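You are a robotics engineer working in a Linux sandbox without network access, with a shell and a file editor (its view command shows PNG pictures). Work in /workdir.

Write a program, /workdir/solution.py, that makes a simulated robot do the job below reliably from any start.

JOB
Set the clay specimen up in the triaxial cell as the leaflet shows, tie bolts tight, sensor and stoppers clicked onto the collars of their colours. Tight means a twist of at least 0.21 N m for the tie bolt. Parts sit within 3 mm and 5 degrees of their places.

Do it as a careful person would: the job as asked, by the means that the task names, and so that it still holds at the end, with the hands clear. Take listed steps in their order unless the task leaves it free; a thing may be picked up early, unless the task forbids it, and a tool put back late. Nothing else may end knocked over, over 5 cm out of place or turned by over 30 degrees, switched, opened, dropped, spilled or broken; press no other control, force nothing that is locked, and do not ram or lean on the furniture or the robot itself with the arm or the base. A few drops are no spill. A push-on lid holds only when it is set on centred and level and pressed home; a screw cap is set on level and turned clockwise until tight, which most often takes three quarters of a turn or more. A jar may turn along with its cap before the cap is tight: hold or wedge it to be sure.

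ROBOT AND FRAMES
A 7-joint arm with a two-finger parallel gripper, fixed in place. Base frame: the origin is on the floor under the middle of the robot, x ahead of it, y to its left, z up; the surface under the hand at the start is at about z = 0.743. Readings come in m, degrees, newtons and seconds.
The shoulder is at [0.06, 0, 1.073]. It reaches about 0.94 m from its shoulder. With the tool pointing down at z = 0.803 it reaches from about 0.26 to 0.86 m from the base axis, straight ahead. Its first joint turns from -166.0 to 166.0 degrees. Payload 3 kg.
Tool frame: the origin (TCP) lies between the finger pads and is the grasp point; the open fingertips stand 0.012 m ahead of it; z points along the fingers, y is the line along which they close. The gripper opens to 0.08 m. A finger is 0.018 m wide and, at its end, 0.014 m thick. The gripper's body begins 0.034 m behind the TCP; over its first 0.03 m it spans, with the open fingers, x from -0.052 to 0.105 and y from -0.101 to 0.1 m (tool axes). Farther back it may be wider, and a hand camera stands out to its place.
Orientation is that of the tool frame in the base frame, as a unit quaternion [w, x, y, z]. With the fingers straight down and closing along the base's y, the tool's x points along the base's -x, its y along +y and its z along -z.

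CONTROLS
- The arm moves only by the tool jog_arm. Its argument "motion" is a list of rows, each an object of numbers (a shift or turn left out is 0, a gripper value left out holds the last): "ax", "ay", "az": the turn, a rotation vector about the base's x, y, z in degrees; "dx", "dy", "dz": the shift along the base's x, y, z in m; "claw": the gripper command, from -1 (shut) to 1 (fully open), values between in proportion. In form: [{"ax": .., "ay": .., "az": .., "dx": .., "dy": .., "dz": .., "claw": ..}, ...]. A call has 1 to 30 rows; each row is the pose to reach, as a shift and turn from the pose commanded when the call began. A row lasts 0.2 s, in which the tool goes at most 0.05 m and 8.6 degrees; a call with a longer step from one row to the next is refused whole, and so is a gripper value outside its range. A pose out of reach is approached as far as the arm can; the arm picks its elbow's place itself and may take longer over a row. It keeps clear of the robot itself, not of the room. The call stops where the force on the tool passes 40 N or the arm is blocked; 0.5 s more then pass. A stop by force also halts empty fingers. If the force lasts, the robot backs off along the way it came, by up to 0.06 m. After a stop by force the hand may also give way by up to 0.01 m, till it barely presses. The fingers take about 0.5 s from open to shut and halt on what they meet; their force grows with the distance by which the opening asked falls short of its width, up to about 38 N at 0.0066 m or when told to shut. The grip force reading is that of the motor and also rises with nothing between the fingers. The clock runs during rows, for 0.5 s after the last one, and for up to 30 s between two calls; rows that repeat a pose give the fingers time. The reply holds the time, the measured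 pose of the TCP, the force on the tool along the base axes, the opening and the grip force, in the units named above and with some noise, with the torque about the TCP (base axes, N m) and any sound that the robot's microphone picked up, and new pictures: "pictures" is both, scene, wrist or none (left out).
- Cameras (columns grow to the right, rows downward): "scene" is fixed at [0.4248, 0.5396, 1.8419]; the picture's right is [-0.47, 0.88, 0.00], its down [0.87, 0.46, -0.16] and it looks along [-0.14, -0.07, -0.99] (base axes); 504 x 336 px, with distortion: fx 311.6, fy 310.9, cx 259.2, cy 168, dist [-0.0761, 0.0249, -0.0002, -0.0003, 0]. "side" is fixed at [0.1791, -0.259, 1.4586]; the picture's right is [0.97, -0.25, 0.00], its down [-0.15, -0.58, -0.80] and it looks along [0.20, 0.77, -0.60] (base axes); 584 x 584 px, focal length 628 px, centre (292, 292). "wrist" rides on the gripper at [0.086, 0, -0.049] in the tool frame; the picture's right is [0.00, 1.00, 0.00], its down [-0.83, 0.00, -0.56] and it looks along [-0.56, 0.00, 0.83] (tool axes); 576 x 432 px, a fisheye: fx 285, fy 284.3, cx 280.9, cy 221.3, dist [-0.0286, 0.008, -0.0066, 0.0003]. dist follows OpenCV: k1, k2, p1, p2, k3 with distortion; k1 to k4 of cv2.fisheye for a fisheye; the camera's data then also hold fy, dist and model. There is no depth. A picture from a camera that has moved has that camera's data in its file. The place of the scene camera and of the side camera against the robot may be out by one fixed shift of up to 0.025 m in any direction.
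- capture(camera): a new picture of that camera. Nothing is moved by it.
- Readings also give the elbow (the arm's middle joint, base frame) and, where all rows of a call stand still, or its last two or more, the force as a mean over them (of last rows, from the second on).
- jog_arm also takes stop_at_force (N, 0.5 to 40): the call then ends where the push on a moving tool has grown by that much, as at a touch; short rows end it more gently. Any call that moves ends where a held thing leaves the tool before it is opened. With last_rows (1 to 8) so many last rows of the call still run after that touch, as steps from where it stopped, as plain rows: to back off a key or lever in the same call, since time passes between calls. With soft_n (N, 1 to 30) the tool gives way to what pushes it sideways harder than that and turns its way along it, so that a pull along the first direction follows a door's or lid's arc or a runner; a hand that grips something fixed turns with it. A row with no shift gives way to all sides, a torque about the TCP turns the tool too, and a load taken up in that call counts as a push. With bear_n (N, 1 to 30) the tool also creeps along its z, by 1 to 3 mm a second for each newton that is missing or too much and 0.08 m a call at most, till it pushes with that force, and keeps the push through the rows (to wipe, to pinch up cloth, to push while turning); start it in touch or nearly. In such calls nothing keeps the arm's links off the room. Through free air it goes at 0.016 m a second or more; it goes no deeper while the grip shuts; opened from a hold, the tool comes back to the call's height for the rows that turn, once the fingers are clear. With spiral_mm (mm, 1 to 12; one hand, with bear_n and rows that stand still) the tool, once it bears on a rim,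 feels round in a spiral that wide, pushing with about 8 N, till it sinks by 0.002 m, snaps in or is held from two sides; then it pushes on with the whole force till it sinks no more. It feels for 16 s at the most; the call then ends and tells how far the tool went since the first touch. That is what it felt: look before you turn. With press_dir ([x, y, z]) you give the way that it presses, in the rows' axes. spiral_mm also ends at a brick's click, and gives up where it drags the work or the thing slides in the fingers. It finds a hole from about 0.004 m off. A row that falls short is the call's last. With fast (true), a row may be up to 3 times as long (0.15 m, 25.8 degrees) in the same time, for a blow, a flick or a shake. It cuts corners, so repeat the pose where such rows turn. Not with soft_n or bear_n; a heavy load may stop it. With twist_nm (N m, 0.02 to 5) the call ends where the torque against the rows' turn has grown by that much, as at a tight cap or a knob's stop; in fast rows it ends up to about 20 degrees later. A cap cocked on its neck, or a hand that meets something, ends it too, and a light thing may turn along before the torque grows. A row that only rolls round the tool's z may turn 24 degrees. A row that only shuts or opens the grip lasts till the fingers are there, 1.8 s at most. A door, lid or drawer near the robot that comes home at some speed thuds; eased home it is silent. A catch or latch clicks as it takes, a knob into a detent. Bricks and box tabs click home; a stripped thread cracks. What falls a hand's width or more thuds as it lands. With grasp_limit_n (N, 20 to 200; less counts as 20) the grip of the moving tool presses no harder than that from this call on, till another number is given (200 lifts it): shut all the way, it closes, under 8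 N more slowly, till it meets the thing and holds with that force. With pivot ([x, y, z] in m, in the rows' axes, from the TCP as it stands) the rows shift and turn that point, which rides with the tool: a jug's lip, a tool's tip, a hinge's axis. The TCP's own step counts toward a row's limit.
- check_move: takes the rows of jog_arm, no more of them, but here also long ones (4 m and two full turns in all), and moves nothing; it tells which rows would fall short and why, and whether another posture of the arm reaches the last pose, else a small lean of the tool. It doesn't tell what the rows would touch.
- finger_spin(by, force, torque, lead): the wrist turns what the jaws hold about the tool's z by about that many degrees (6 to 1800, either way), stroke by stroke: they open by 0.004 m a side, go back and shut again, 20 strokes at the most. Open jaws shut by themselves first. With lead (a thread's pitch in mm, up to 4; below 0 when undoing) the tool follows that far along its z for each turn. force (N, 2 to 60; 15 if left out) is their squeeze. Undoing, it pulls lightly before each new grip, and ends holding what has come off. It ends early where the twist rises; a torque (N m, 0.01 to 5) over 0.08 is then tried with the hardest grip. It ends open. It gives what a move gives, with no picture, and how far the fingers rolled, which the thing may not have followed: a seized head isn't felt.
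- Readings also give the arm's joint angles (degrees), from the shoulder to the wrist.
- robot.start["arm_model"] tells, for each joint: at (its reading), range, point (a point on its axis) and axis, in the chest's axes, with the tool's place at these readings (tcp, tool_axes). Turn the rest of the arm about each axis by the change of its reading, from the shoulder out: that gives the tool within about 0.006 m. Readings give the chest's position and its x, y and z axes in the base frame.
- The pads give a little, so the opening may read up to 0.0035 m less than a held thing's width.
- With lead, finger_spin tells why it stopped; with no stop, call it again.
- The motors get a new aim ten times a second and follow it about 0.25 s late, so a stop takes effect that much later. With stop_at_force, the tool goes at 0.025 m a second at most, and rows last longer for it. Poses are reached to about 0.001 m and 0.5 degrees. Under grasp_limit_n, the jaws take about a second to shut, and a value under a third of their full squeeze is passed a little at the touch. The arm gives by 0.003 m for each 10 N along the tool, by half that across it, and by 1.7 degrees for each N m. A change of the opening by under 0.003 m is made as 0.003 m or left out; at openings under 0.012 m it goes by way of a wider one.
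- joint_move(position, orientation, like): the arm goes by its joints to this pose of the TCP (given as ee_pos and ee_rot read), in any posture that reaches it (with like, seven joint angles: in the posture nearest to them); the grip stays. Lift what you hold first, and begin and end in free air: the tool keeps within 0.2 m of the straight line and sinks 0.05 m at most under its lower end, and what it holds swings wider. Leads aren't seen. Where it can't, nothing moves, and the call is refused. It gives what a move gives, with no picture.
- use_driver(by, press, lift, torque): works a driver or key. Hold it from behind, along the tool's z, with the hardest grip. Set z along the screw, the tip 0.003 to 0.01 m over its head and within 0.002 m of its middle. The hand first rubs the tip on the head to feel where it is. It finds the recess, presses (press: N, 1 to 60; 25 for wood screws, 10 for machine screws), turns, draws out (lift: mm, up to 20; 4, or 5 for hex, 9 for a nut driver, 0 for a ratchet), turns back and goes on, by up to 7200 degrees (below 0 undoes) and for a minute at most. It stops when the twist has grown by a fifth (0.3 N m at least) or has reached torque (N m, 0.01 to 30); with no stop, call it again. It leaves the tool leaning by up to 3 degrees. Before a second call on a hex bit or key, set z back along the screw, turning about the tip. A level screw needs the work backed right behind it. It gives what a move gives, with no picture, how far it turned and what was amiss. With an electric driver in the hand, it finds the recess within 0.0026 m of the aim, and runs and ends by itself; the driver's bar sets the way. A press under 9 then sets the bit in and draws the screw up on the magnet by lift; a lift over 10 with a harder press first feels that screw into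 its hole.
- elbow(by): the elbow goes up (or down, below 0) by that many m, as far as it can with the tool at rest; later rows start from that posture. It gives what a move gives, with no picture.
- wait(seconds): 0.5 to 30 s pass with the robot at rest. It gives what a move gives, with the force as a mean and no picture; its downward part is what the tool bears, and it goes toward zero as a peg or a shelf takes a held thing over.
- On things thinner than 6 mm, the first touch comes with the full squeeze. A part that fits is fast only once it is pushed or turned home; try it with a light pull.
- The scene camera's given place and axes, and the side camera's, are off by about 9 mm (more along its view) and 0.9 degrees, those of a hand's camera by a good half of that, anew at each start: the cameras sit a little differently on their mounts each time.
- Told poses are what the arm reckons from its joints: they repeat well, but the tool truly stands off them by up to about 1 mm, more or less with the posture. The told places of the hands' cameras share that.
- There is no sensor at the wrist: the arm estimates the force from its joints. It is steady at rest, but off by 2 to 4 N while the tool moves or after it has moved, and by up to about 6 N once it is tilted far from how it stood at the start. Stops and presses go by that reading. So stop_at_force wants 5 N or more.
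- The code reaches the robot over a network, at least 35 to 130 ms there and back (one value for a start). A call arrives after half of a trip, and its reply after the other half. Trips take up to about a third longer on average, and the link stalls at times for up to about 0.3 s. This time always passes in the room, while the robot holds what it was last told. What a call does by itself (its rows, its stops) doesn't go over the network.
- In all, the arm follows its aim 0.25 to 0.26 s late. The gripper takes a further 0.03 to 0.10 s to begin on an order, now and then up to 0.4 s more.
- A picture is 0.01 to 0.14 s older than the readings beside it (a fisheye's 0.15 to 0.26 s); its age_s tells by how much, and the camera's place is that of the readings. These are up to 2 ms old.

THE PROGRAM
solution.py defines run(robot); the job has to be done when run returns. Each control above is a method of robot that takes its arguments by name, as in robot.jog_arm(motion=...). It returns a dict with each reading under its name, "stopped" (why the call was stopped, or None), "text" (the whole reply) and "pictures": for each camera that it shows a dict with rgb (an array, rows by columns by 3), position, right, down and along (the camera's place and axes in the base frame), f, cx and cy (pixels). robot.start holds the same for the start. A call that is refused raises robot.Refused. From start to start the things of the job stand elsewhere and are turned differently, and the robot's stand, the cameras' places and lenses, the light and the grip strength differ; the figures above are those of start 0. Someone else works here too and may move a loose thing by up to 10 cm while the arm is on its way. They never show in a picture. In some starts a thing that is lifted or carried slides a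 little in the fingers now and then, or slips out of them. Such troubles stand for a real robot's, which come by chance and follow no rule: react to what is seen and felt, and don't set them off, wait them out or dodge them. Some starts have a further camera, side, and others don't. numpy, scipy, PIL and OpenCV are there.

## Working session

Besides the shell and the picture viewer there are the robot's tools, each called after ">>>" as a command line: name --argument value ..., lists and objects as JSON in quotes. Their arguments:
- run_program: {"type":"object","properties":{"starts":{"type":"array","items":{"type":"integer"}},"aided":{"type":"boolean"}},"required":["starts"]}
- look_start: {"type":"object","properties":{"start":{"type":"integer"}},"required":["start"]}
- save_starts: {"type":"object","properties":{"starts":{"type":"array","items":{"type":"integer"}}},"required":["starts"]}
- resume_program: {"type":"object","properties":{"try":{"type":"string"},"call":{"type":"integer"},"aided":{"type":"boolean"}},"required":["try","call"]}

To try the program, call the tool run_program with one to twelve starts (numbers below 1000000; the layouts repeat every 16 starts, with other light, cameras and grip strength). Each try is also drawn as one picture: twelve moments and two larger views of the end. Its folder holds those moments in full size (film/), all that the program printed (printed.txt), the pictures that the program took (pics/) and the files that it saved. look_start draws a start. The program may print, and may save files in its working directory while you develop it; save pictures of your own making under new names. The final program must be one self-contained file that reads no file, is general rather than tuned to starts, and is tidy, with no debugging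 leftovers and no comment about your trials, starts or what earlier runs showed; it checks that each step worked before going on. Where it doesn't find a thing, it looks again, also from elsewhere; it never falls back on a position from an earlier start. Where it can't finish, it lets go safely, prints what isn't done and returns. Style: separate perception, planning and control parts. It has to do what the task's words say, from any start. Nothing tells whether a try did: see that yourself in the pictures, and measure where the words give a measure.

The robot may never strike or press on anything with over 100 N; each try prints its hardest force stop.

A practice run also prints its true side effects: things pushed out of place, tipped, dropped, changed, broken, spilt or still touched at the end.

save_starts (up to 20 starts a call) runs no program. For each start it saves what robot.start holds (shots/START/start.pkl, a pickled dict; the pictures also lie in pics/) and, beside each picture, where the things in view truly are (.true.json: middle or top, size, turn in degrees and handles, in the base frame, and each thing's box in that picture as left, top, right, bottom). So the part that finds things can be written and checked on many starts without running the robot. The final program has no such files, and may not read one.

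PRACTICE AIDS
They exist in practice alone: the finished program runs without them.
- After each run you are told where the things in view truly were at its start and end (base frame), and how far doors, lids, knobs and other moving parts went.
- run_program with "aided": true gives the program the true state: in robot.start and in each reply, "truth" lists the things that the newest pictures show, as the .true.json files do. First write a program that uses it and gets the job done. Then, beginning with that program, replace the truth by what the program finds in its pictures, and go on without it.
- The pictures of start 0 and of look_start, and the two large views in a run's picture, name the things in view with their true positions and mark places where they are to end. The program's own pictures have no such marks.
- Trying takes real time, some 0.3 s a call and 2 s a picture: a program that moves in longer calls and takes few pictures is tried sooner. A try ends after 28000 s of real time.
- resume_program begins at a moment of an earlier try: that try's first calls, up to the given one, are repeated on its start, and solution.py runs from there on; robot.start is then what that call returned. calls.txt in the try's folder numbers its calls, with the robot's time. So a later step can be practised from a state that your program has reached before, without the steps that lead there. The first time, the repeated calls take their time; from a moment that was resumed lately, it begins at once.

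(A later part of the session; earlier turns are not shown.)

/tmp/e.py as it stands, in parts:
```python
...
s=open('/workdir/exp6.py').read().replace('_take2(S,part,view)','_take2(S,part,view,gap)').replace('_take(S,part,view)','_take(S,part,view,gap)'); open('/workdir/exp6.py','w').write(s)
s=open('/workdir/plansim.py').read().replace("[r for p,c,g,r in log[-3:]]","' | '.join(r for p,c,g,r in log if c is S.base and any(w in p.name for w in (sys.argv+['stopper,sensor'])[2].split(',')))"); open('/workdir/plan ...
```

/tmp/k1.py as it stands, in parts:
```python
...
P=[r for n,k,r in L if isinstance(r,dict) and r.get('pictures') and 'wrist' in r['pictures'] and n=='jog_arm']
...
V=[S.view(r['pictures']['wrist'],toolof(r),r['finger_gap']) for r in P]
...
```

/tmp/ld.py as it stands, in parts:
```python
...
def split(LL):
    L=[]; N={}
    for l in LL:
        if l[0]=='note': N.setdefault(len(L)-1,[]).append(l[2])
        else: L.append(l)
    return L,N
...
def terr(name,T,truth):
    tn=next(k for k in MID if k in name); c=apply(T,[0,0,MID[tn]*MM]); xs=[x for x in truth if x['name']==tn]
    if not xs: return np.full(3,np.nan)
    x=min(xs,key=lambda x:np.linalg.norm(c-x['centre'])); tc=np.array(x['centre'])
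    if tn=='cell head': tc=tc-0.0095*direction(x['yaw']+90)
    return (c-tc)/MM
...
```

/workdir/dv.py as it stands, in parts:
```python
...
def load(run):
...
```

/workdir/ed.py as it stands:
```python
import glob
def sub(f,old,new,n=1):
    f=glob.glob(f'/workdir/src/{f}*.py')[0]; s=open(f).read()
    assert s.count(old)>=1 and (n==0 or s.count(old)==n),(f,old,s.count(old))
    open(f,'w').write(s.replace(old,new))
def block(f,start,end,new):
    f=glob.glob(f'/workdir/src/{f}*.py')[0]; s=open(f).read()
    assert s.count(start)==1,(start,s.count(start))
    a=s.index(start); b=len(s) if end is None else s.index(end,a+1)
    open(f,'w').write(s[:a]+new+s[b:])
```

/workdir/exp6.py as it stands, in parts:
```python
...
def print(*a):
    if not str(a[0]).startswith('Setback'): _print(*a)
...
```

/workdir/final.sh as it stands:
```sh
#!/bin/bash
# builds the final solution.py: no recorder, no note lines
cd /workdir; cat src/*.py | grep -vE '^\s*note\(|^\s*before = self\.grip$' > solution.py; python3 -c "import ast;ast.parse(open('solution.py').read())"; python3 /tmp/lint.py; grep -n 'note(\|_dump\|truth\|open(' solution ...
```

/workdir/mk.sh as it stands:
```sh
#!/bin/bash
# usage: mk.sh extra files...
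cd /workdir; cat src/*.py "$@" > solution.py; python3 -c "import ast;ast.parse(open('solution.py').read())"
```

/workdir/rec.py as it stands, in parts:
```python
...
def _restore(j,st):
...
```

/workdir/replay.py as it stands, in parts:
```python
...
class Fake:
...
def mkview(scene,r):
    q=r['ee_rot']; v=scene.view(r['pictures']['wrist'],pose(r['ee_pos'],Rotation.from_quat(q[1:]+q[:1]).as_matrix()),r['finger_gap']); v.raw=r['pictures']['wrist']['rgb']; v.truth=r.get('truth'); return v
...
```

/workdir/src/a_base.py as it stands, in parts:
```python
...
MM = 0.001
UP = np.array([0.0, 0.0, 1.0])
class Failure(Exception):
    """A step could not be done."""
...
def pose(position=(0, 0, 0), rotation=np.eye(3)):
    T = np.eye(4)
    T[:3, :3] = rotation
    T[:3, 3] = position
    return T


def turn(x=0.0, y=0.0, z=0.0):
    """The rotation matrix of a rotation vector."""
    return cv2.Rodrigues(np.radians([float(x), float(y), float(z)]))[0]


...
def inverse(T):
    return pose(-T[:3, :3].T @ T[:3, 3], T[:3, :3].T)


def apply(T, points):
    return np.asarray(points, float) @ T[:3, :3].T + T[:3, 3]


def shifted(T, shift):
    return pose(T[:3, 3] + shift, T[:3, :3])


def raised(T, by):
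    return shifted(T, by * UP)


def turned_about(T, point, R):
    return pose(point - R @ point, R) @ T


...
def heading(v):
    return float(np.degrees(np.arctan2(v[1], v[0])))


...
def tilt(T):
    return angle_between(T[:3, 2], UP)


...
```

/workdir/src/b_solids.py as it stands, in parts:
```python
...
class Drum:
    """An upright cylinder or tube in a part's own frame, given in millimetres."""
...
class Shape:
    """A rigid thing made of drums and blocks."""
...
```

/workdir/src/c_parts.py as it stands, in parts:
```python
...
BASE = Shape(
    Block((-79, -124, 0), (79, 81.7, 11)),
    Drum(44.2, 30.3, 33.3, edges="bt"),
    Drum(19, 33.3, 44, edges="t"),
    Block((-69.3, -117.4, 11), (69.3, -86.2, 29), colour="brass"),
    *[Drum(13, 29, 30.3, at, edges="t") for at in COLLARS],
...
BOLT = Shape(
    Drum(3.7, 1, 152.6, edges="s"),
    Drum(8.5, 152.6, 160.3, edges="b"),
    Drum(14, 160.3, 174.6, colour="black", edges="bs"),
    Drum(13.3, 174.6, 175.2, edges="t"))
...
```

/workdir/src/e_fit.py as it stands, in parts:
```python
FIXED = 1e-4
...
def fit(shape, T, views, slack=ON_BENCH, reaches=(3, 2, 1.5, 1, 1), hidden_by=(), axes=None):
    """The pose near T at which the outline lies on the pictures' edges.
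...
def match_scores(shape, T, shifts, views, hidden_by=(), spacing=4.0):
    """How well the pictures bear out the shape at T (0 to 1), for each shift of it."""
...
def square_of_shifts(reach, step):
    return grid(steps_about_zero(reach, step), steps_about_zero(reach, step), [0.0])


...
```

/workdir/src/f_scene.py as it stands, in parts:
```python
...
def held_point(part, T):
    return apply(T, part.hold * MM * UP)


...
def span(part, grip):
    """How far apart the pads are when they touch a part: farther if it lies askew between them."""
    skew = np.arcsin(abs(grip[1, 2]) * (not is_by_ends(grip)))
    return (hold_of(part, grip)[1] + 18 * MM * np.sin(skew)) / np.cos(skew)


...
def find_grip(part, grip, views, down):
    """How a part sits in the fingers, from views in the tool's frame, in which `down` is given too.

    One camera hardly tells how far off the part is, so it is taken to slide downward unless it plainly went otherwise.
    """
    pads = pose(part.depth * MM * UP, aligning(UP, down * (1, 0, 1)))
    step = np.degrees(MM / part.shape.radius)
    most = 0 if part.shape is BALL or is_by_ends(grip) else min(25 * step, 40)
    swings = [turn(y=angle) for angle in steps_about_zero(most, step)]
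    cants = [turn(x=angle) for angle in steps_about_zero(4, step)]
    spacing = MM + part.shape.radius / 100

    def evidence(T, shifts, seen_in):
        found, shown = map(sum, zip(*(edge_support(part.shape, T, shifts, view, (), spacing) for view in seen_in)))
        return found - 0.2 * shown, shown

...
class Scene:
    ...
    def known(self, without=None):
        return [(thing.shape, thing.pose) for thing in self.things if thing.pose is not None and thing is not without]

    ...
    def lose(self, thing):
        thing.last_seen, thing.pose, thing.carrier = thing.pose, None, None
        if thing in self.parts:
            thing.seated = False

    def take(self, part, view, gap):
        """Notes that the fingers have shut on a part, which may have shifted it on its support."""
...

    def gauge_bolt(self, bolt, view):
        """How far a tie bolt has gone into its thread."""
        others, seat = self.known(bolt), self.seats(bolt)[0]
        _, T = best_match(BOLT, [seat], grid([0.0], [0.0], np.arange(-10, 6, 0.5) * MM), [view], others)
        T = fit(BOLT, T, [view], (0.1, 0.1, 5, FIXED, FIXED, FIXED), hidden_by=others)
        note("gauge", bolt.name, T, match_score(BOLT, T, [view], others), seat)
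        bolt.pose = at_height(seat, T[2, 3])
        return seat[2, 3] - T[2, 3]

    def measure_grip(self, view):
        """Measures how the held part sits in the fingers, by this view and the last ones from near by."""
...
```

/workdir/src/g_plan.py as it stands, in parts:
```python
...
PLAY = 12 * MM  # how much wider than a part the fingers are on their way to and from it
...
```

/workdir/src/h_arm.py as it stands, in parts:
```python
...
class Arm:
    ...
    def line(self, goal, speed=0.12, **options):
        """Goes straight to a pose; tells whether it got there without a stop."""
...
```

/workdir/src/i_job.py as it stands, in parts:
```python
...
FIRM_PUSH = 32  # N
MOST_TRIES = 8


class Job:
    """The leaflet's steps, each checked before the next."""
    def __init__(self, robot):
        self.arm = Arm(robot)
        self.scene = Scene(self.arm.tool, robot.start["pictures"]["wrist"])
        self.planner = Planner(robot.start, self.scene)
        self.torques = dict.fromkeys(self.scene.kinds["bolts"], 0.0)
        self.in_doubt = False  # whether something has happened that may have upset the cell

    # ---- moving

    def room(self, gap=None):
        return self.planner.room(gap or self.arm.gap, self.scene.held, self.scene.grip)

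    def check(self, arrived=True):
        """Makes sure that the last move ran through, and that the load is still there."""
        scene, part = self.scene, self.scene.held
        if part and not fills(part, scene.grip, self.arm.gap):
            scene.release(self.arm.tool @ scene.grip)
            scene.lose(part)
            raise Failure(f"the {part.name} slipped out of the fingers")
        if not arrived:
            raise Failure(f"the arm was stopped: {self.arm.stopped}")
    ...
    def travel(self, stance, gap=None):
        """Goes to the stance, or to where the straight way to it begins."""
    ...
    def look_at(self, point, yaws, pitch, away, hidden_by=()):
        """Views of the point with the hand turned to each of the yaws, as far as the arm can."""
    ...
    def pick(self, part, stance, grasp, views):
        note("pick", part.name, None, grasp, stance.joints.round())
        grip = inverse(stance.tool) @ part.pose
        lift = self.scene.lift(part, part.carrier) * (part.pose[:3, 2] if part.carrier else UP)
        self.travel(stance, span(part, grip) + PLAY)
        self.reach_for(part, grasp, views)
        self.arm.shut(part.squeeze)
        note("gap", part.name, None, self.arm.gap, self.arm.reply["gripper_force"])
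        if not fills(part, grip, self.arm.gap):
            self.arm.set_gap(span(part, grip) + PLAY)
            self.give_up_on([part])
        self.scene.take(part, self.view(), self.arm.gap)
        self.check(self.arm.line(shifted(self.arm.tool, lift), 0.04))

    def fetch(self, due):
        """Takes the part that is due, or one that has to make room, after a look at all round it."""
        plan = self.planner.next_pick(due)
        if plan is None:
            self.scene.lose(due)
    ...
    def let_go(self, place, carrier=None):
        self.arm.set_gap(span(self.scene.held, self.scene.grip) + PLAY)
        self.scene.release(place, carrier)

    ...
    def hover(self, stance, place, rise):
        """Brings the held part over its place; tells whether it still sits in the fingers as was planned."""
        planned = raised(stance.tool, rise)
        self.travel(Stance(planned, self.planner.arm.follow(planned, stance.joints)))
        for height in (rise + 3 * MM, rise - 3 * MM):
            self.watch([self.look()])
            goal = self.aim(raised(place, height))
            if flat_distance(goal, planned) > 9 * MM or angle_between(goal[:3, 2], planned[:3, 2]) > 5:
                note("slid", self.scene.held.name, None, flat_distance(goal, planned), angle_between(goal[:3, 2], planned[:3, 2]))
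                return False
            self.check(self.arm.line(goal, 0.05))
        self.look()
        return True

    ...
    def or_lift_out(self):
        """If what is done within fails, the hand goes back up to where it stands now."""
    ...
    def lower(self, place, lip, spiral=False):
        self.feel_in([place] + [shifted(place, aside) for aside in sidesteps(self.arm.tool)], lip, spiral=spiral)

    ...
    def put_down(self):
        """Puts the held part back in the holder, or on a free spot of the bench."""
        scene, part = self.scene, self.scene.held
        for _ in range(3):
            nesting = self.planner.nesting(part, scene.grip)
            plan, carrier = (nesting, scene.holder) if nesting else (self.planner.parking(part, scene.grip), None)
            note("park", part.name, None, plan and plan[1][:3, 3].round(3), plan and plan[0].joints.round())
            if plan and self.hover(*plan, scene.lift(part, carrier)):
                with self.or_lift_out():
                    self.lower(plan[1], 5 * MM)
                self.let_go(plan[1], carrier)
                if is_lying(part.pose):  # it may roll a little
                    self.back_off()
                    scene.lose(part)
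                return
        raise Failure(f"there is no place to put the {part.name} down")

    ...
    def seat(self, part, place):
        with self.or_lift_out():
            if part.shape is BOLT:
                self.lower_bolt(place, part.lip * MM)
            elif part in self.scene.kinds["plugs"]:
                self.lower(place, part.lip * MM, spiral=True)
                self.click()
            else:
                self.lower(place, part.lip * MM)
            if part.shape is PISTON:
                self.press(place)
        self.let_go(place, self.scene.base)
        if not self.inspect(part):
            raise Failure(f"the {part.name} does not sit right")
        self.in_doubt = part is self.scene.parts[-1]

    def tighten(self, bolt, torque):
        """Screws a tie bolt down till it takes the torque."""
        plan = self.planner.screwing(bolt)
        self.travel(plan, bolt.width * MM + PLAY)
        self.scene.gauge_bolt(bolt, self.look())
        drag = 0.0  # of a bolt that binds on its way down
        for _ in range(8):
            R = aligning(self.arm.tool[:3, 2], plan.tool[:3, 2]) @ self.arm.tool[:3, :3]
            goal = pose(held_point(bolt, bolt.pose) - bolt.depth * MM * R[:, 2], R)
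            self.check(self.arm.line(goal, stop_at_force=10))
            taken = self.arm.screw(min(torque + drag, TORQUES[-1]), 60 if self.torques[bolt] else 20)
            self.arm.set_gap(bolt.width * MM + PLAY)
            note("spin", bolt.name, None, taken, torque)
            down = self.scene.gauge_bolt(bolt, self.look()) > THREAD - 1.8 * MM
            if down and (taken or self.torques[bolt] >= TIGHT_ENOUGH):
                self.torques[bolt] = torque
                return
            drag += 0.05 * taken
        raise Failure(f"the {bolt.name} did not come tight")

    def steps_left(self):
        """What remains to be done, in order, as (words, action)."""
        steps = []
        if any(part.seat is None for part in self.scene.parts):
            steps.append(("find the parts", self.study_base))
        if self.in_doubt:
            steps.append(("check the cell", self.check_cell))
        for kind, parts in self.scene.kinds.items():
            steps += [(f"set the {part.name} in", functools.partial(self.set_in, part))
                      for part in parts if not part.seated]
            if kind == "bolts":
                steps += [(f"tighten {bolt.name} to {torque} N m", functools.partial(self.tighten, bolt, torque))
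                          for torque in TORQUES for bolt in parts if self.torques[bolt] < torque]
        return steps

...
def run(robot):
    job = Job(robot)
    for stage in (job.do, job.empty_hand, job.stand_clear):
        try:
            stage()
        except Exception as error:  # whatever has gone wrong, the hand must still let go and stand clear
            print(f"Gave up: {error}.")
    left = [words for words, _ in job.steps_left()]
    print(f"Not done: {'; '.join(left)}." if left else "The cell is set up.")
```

```bash
cd /workdir && mkdir -p old/v11b && cp src/* old/v11b/ && python3 - <<'E'
from ed import *
sub('i_',"            self.check(self.arm.line(goal, 0.05))\n","            self.check(self.arm.line(goal, stop_at_force=10))\n")
sub('i_',"""                with self.or_lift_out():
                    self.lower(plan[1], 5 * MM)
""","""                with self.or_lift_out():  # after each setback, an earlier touch on the bench will do
                    self.lower(plan[1], 5 * MM * (1 if carrier else 1 + self.planner.variety))
""")
sub('i_',"MOST_TRIES = 8\n","MOST_TRIES = 8\nMOST_REBUILDS = 2\n")
sub('i_',"""        self.in_doubt = False  # whether something has happened that may have upset the cell
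""","""        self.in_doubt = False  # whether something has happened that may have upset the cell
        self.jolted = False  # the same for the stack within the closed cell
        self.strays = {}  # the stack's parts that were last seen off centre there, with their shifts
        self.rebuilds = 0
""")
sub('i_',"""        self.in_doubt = False

    # ---- handling
""","""        self.in_doubt = False

    def check_stack(self):
        \"\"\"Looks through the wall at the stack. As long as the tie bolts are loose, what has strayed is set anew.\"\"\"
        base = self.scene.base.pose
        views = self.look_at(apply(base, 0.11 * UP), heading(base[:3, 1]) + np.array([90, 30, -30, -90]), 35, 0.2)
        self.strays, self.jolted = self.scene.find_strays(views), False
        if self.strays and self.rebuilds < MOST_REBUILDS and not any(self.torques.values()):
            self.rebuilds += 1
            for part, shift in self.strays.items():
                part.pose, part.seated = shifted(part.pose, shift), False
            raise Failure("it has been jolted off centre")

    # ---- handling
""")
sub('i_',"""        self.scene.take(part, self.view(), self.arm.gap)
        self.check(self.arm.line(shifted(self.arm.tool, lift), 0.04))
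""","""        self.scene.take(part, self.view(), self.arm.gap)
        start = self.arm.tool
        if in_lug:  # a turn backward frees it, should its thread have caught
            freed = turned_about(start, held_point(part, part.last_seen), turn(z=25))
            self.check(self.arm.line(freed) and self.arm.line(raised(freed, 5 * MM), 0.01))
        self.check(self.arm.line(shifted(start, lift), 0.04))
""")
sub('i_',"""        self.travel(stance, span(part, grip) + PLAY)
        self.reach_for""","""        in_lug = part.shape is BOLT and part.seated
        self.travel(stance, span(part, grip) + PLAY)
        self.reach_for""")
sub('i_',"""        self.let_go(place, self.scene.base)
        if not""","""        self.let_go(place, self.scene.base)
        self.jolted = part.shape is BOLT or part is self.scene.parts[-1]
        if not""")
sub('i_',"""            if kind == "bolts":
""","""            if kind == "bolts":
                steps += [("check the stack", self.check_stack)] * self.jolted
""")
sub('i_',"""    left = [words for words, _ in job.steps_left()]
""","""    left = [words for words, _ in job.steps_left()] or [f"centre the {part.name}" for part in job.strays]
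""")
sub('f_',"""    def gauge_bolt(self""","""    def find_strays(self, views):
        \"\"\"The stack's parts that plainly stand off their seats, with their shifts, from views through the wall.

        Only the sides of the specimen and the platen show well. A disc is taken to stray with the part on it.
        \"\"\"
        for view in views:
            seen = fit(BASE, self.base.pose, [view], (2, 2, 2, FIXED, FIXED, FIXED), hidden_by=self.known(self.base))
            view.pose = self.base.pose @ inverse(seen) @ view.pose
        stack, shifts, strays = self.kinds["stack"], square_of_shifts(11 * MM, 0.5 * MM), {}
        centred = np.linalg.norm(shifts, axis=1) < 2.3 * MM
        for disc, part in zip(stack[::2], stack[1::2]):
            sides = Shape(Drum(18.8, 0, part.length, edges="s"))
            scores = match_scores(sides, part.pose, shifts, views, self.known(part), spacing=1.5)
            shift = shifts[scores.argmax()]
            note("stray", part.name, shifted(part.pose, shift), scores.max(), scores[centred].max(), shift / MM)
            if scores.max() > max(1.3 * scores[centred].max(), part.sure):
                strays |= {disc: 0.7 * shift, part: shift}
        return strays

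    def gauge_bolt(self""")
E
python3 --version; cat > /tmp/k3.py <<'E'
exec(open('/tmp/k1.py').read().split("t=P[-1]")[0])
def note(*a): print(a[0],a[1],a[3:])
print({p.name:s for p,s in S.find_strays([V[i] for i in (0,1,3,4)]).items()})
E
python3 /tmp/k3.py
cat > /tmp/k4.py <<'E'
exec(open('/tmp/ld.py').read())
LL=load('/workdir/runs/037_start99')
st=[r for n,k,r in LL[:1095] if n=='note' and r[0]=='step'][-1]
j=Job(Fake(LL,0)); P=_restore(j,st[3][0]); S=j.scene
def toolof(r):
    w,x,y,z=r['ee_rot']; return pose(r['ee_pos'],Rotation.from_quat([x,y,z,w]).as_matrix())
part=P['blue stopper']; S.lose(part); S.held=part; S.grip=inverse(toolof(LL[1088][2]))@LL[1092][2][2]
def note(*a): print(a[0],a[1],[x for x in a[3:] if np.size(x)<4])
for i in (1088,1097,1103):
    r=LL[i][2]; S.measure_grip(mkview(S,r)); print(tilt(toolof(r)@S.grip),[(x['tilt'],x['centre']) for x in r['truth'] if x['name']=='blue stopper'],terr('blue stopper',toolof(r)@S.grip,r['truth']))
E
python3 /tmp/k4.py; sed -i 's/min(25 \* step, 40)/min(25 * step, 60)/' src/f_scene.py; python3 /tmp/k4.py
```

```text
Python 3.13.15
stray clay specimen (np.float64(0.8600678090015471), np.float64(0.8600678090015471), array([ 1., -1.,  0.]))
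stray top platen (np.float64(0.5466736816294797), np.float64(0.27684574158514746), array([ 4.5, -3.5,  0. ]))
{'upper porous disc': array([ 0.00315, -0.00245,  0.     ]), 'top platen': array([ 0.0045, -0.0035,  0.    ])}
grip blue stopper [40.904137382115024, 41.23266946120306, np.float64(80.800892080539), array([-0. ,  0. , -0.1]), 0.13519374284087063]
grip blue stopper [40.904137382115024, 41.36996986072034, np.float64(80.800892080539), array([ 0. ,  0. , -0.1]), 0.2040340304922988]
grip blue stopper [40.904137382115024, 41.70877447151094, np.float64(80.800892080539), array([-1.2,  0. ,  0.4]), 0.7305611889811967]
in hand blue stopper [0.7091368130970779]
89.99353319118255 [(90, [0.455, 0.342, 0.772])] [-0.597 -0.178 -0.888]
grip blue stopper [15.900268196379198, 16.21087130039976, np.float64(151.87475251469516), array([-0. ,  0. , -0.1]), 0.12030093016884959]
grip blue stopper [15.900268196379198, 21.4463229722624, np.float64(151.87475251469516), array([ 0.8, -0.3,  3.1]), 9.213796845387504]
grip blue stopper [15.900268196379198, 25.381748679795724, np.float64(151.87475251469516), array([4.3, 0.1, 1.7]), 10.489913476344412]
in hand blue stopper [-0.046466519322523145]
89.96734792910459 [(134, [0.495, 0.332, 0.765])] [-8.419 -7.748 16.82 ]
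grip blue stopper [-11.29470080493396, 34.041333519719785, np.float64(222.9535974384856), array([-0. ,  0. ,  0.1]), 4.880047187896803]
grip blue stopper [34.041333519719785, 27.56756232836969, np.float64(222.9535974384856), array([ 0.5, -0.3,  3.8]), 6.35619064061462]
grip blue stopper [34.041333519719785, -13.038744215795376, np.float64(222.9535974384856), array([ 9.4, -0.2,  7.4]), 2.4001029167078687]
in hand blue stopper [0.06587792242394862]
85.02077390735398 [(133, [0.495, 0.333, 0.765])] [-8.742 -8.23  18.017]
grip blue stopper [40.904137382115024, 41.23266946120306, np.float64(80.800892080539), array([-0. ,  0. , -0.1]), 0.13519374284087063]
grip blue stopper [40.904137382115024, 41.36996986072034, np.float64(80.800892080539), array([ 0. ,  0. , -0.1]), 0.2040340304922988]
grip blue stopper [40.904137382115024, 41.70877447151094, np.float64(80.800892080539), array([-1.2,  0. ,  0.4]), 0.7305611889811967]
in hand blue stopper [0.7091368130970779]
89.99353319118255 [(90, [0.455, 0.342, 0.772])] [-0.597 -0.178 -0.888]
grip blue stopper [15.900268196379198, 16.21087130039976, np.float64(151.87475251469516), array([-0. ,  0. , -0.1]), 0.12030093016884959]
grip blue stopper [15.900268196379198, 21.4463229722624, np.float64(151.87475251469516), array([ 0.8, -0.3,  3.1]), 9.213796845387504]
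grip blue stopper [15.900268196379198, 25.381748679795724, np.float64(151.87475251469516), array([4.3, 0.1, 1.7]), 10.489913476344412]
in hand blue stopper [-0.046466519322523145]
89.96734792910459 [(134, [0.495, 0.332, 0.765])] [-8.419 -7.748 16.82 ]
grip blue stopper [-11.29470080493396, 34.041333519719785, np.float64(222.9535974384856), array([-0. ,  0. ,  0.1]), 4.880047187896803]
grip blue stopper [34.041333519719785, 27.56756232836969, np.float64(222.9535974384856), array([ 0.5, -0.3,  3.8]), 6.35619064061462]
grip blue stopper [34.041333519719785, -13.038744215795376, np.float64(222.9535974384856), array([ 9.4, -0.2,  7.4]), 2.4001029167078687]
in hand blue stopper [0.06587792242394862]
85.02077390735398 [(133, [0.495, 0.333, 0.765])] [-8.742 -8.23  18.017]
```

```bash
cd /workdir && sed -i 's/min(25 \* step, 60)/min(25 * step, 40)/' src/f_scene.py && cat > exp10.py <<'E'

_i2=Job.__init__
def _i3(s,robot):
    _i2(s,robot); s.jolted=True
Job.__init__=_i3
E
./mk.sh /tmp/state104.py rec.py exp10.py
```

```text
(no output)
```

>>> resume_program --try "036_start104" --call 382 --aided true

```text
start 104: the program ran to its end; ended at 2802 s after 814 calls; force stops 0; side effects: none; picture: runs/045_start104/film.png
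truly, at the start (base frame, m): porous disc middle [0.58, 0.483, 0.762], turned 43.0 degrees; clay specimen middle [0.156, 0.564, 0.775], turned -145.0 degrees; porous disc middle [0.631, 0.428, 0.762], turned 43.0 degrees; top platen middle [0.109, 0.62, 0.745], turned 157.0 degrees; cell wall middle [0.233, 0.684, 0.802], turned -78.0 degrees; cell head middle [0.106, 0.83, 0.758], turned 17.0 degrees; loading piston middle [0.26, 0.467, 0.781], turned 43.0 degrees; steel ball middle [0.678, 0.376, 0.769], turned 43.0 degrees; tie bolt middle [0.645, 0.509, 0.835], turned 43.0 degrees; tie bolt middle [0.686, 0.464, 0.835], turned 43.0 degrees; tie bolt middle [0.726, 0.42, 0.835], turned 42.0 degrees; blue stopper middle [0.478, 0.238, 0.748], turned -6.0 degrees; pressure sensor middle [0.392, 0.294, 0.748], turned -169.0 degrees; red stopper middle [0.377, 0.418, 0.748], turned 95.0 degrees
truly, at the end (base frame, m): porous disc middle [0.374, 0.583, 0.785], turned -99.0 degrees; clay specimen middle [0.374, 0.583, 0.826], turned -123.0 degrees; cell wall middle [0.373, 0.583, 0.833], turned -85.0 degrees; cell head middle [0.375, 0.574, 0.915], turned -171.0 degrees; loading piston middle [0.373, 0.584, 0.931], turned 127.0 degrees; steel ball middle [0.373, 0.584, 0.981], turned 88.0 degrees; tie bolt middle [0.421, 0.623, 0.843], turned -136.0 degrees; tie bolt middle [0.315, 0.606, 0.843], turned -93.0 degrees; tie bolt middle [0.383, 0.523, 0.844], turned 102.0 degrees; blue stopper middle [0.262, 0.558, 0.788], turned -126.0 degrees; pressure sensor middle [0.294, 0.519, 0.795], turned -96.0 degrees; red stopper middle [0.326, 0.48, 0.788], turned -66.0 degrees; cell base middle [0.356, 0.57, 0.76], turned -50.0 degrees
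Setback while trying to check the stack: it has been jolted off centre.
Setback while trying to set the tie bolt 2 in: the tie bolt 2 slipped out of the fingers.
The cell is set up.
real 1960 cpu 155
```

```bash
cd /workdir; python3 - <<'E'
import dv,numpy as np
L=dv.load(45)
last={}
for i,(name,kw,r) in enumerate(L):
    if name=='note':
        if r[0] in('pick','park','setback','stray','seat','slid'):
            print(i,r[0],r[1], '' if r[0] in('pick',) else [np.round(x,2).tolist() if not isinstance(x,str) and x is not None else x for x in r[3] if np.size(x)<4])
    elif isinstance(r,dict):
        for x in r.get('truth') or []:
            if x['name'] in('top platen','porous disc') and x['centre'][2]>.85: last[x['name']]=(i,x['centre'])
print(last)
E
```

```text
22 stray clay specimen [0.85, 0.85, [1.0, -1.0, 0.0]]
23 stray top platen [0.56, 0.28, [4.5, -3.5, 0.0]]
24 setback check the stack ['it has been jolted off centre']
36 pick tie bolt 3 
66 park tie bolt 3 [[0.64, 0.5, 0.75]]
106 pick tie bolt 2 
132 park tie bolt 2 [[0.68, 0.46, 0.75]]
169 pick tie bolt 1 
192 park tie bolt 1 [[0.72, 0.42, 0.75]]
229 pick cell head 
252 park cell head [[0.09, 0.74, 0.74]]
281 pick cell wall 
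308 park cell wall [[0.51, 0.36, 0.74]]
342 pick top platen 
365 park top platen [[0.18, 0.63, 0.74]]
401 pick upper porous disc 
460 seat upper porous disc [0.83, [0.4, 0.2, 0.6], 0.28]
467 pick top platen 
523 seat top platen [0.89, [0.4, -0.1, 0.0], 1.47]
532 pick cell wall 
595 seat cell wall [0.33, [-0.5, -0.2, -0.3], 0.52]
600 pick cell head 
654 seat cell head [0.84, [-0.4, -0.3, 0.6], 0.5]
667 pick tie bolt 1 
730 seat tie bolt 1 [0.82, [-0.1, 0.2, 0.2], 1.18]
741 pick tie bolt 2 
763 setback set the tie bolt 2 in ['the tie bolt 2 slipped out of the fingers']
786 pick tie bolt 2 
851 seat tie bolt 2 [0.78, [-0.2, 0.1, 0.5], 0.18]
861 pick tie bolt 3 
924 seat tie bolt 3 [0.76, [0.0, 0.3, 0.3], 0.15]
939 stray clay specimen [0.87, 0.87, [1.0, -1.0, 0.0]]
940 stray top platen [0.6, 0.6, [0.5, -0.5, 0.0]]
1099 pick loading piston 
1166 seat loading piston [0.7, [0.5, 0.7, -0.6], 0.92]
1176 pick steel ball 
1231 seat steel ball [0.41, [0.0, 0.0, 0.0], 0.0]
1238 pick blue stopper 
1313 seat blue stopper [0.66, [-0.1, 0.4, 1.0], 0.64]
1320 pick pressure sensor 
1400 seat pressure sensor [0.58, [-0.0, 0.2, 0.8], 0.08]
1409 pick red stopper 
1495 seat red stopper [0.64, [-0.2, 0.2, 1.1], 0.38]
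1503 seat steel ball [0.48, [0.0, 0.0, 0.0], 0.0]
1523 stray clay specimen [0.85, 0.85, [1.0, -0.5, 0.0]]
1524 stray top platen [0.66, 0.66, [0.5, 0.0, 0.0]]
{'top platen': (1525, [0.373, 0.584, 0.878]), 'porous disc': (1525, [0.373, 0.584, 0.867])}
```

View /workdir/runs/045_start104/film.png

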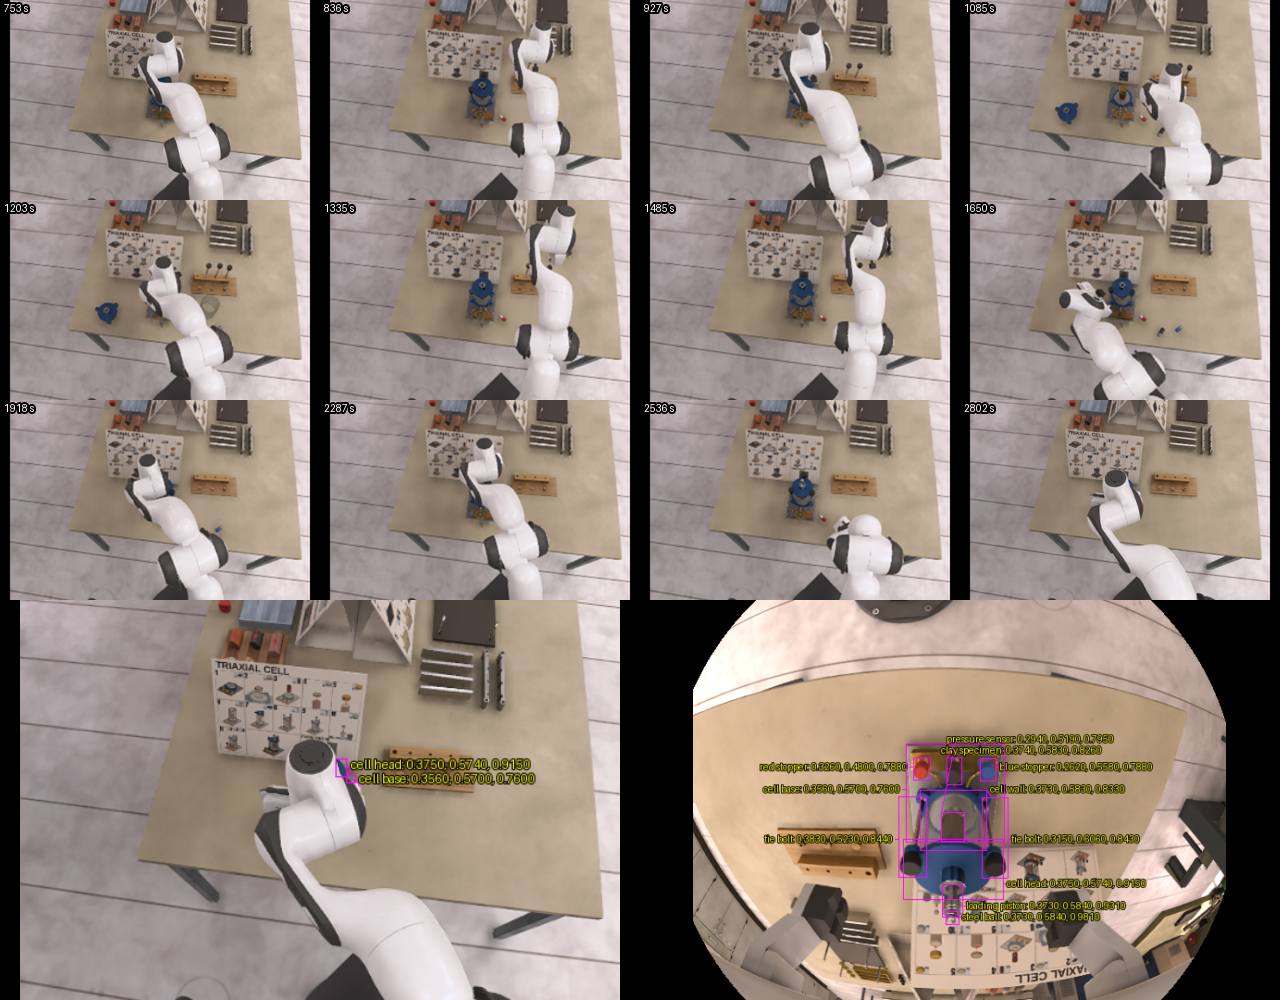

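```bash
cd /workdir && cat /tmp/u7.py && ./final.sh
```

```text
src=open('/tmp/u2.py').read(); exec(src[:src.index('for run in R')])
for run in R[int(sys.argv[1])::2]:
    S,V,fs,mk=unaided(run,60); st=int(run.split('start')[1]); T=pose((*W[st%16],S.bench)); wall=S.kinds['wall'][0]
    fs=sorted(glob.glob(f'/workdir/runs/{run}/pics/*_wrist.json'),key=lambda f:int(os.path.basename(f).split('_')[0]))[1:]
    A=V+[mk(f) for f in fs[8:26]]; pt=T[:3,3]+[0,0,.02]
    near=[v for v in best_views(A,pt,4) if v.pixel_size(pt)<1.45*MM and v.shows(pt[None],S.known())]
    wall.last_seen=shifted(T,(.002,-.002,0)); sc,c,_=S.find_part(wall,near,.02)
    ly=max(s for s,_ in candidates(WALL,rests(wall,True),S.places(pt,.1),near,S.known()))
    print('%d close(%d) %.2f raw %.2f off %.1f  lying %.2f'%(st,len(near),sc,match_score(WALL,c,near,S.known()),distance(c,T)/MM,ly),flush=True)
2476 solution.py
```

```bash
cd /workdir && sed -i "s/    ly=max.*/    ly=S.propped(wall,near,apply(wall.last_seen,WALL.middle),.02+WALL.radius)[0] if sc<PLAIN*wall.sure else -1/; s/off %.1f  lying/off %.1f  propped/" /tmp/u7.py && ./mk.sh rec.py && (OMP_NUM_THREADS=1 timeout 540 python3 /tmp/u7.py 0 > /tmp/u7a.txt 2>&1 & OMP_NUM_THREADS=1 timeout 540 python3 /tmp/u7.py 1 > /tmp/u7b.txt 2>&1; wait); cat /tmp/u7a.txt /tmp/u7b.txt; ./final.sh
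```

```text
80 close(4) 0.71 raw 0.53 off 1.6  propped -1.00
82 close(4) 0.55 raw 0.40 off 1.4  propped -1.00
84 close(4) 0.42 raw 0.31 off 0.9  propped 0.14
86 close(4) 0.60 raw 0.44 off 1.1  propped -1.00
88 close(4) 0.56 raw 0.46 off 0.3  propped -1.00
90 close(4) 0.62 raw 0.45 off 0.9  propped -1.00
123458 close(4) 0.58 raw 0.40 off 0.5  propped -1.00
271828 close(4) 0.41 raw 0.29 off 0.7  propped 0.13
412310 close(4) 0.52 raw 0.45 off 0.5  propped -1.00
693147 close(4) 0.59 raw 0.39 off 0.7  propped -1.00
81 close(4) 0.45 raw 0.34 off 0.6  propped 0.19
83 close(4) 0.58 raw 0.42 off 0.5  propped -1.00
85 close(4) 0.50 raw 0.41 off 1.2  propped -1.00
87 close(4) 0.59 raw 0.39 off 0.2  propped -1.00
89 close(4) 0.55 raw 0.46 off 0.5  propped -1.00
91 close(4) 0.75 raw 0.50 off 0.5  propped -1.00
141421 close(4) 0.62 raw 0.47 off 0.5  propped -1.00
31416 close(4) 0.58 raw 0.44 off 0.4  propped -1.00
577215 close(4) 0.48 raw 0.36 off 0.6  propped -1.00
866025 close(4) 0.71 raw 0.51 off 0.2  propped -1.00
93 close(4) 0.68 raw 0.52 off 0.8  propped -1.00
95 close(4) 0.32 raw 0.24 off 1.0  propped 0.32
2476 solution.py
```

```bash
cd /workdir && mkdir -p old/v12 && cp src/* old/v12/ && cp solution.py old/v12/solution.final
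```

```text
(no output)
```

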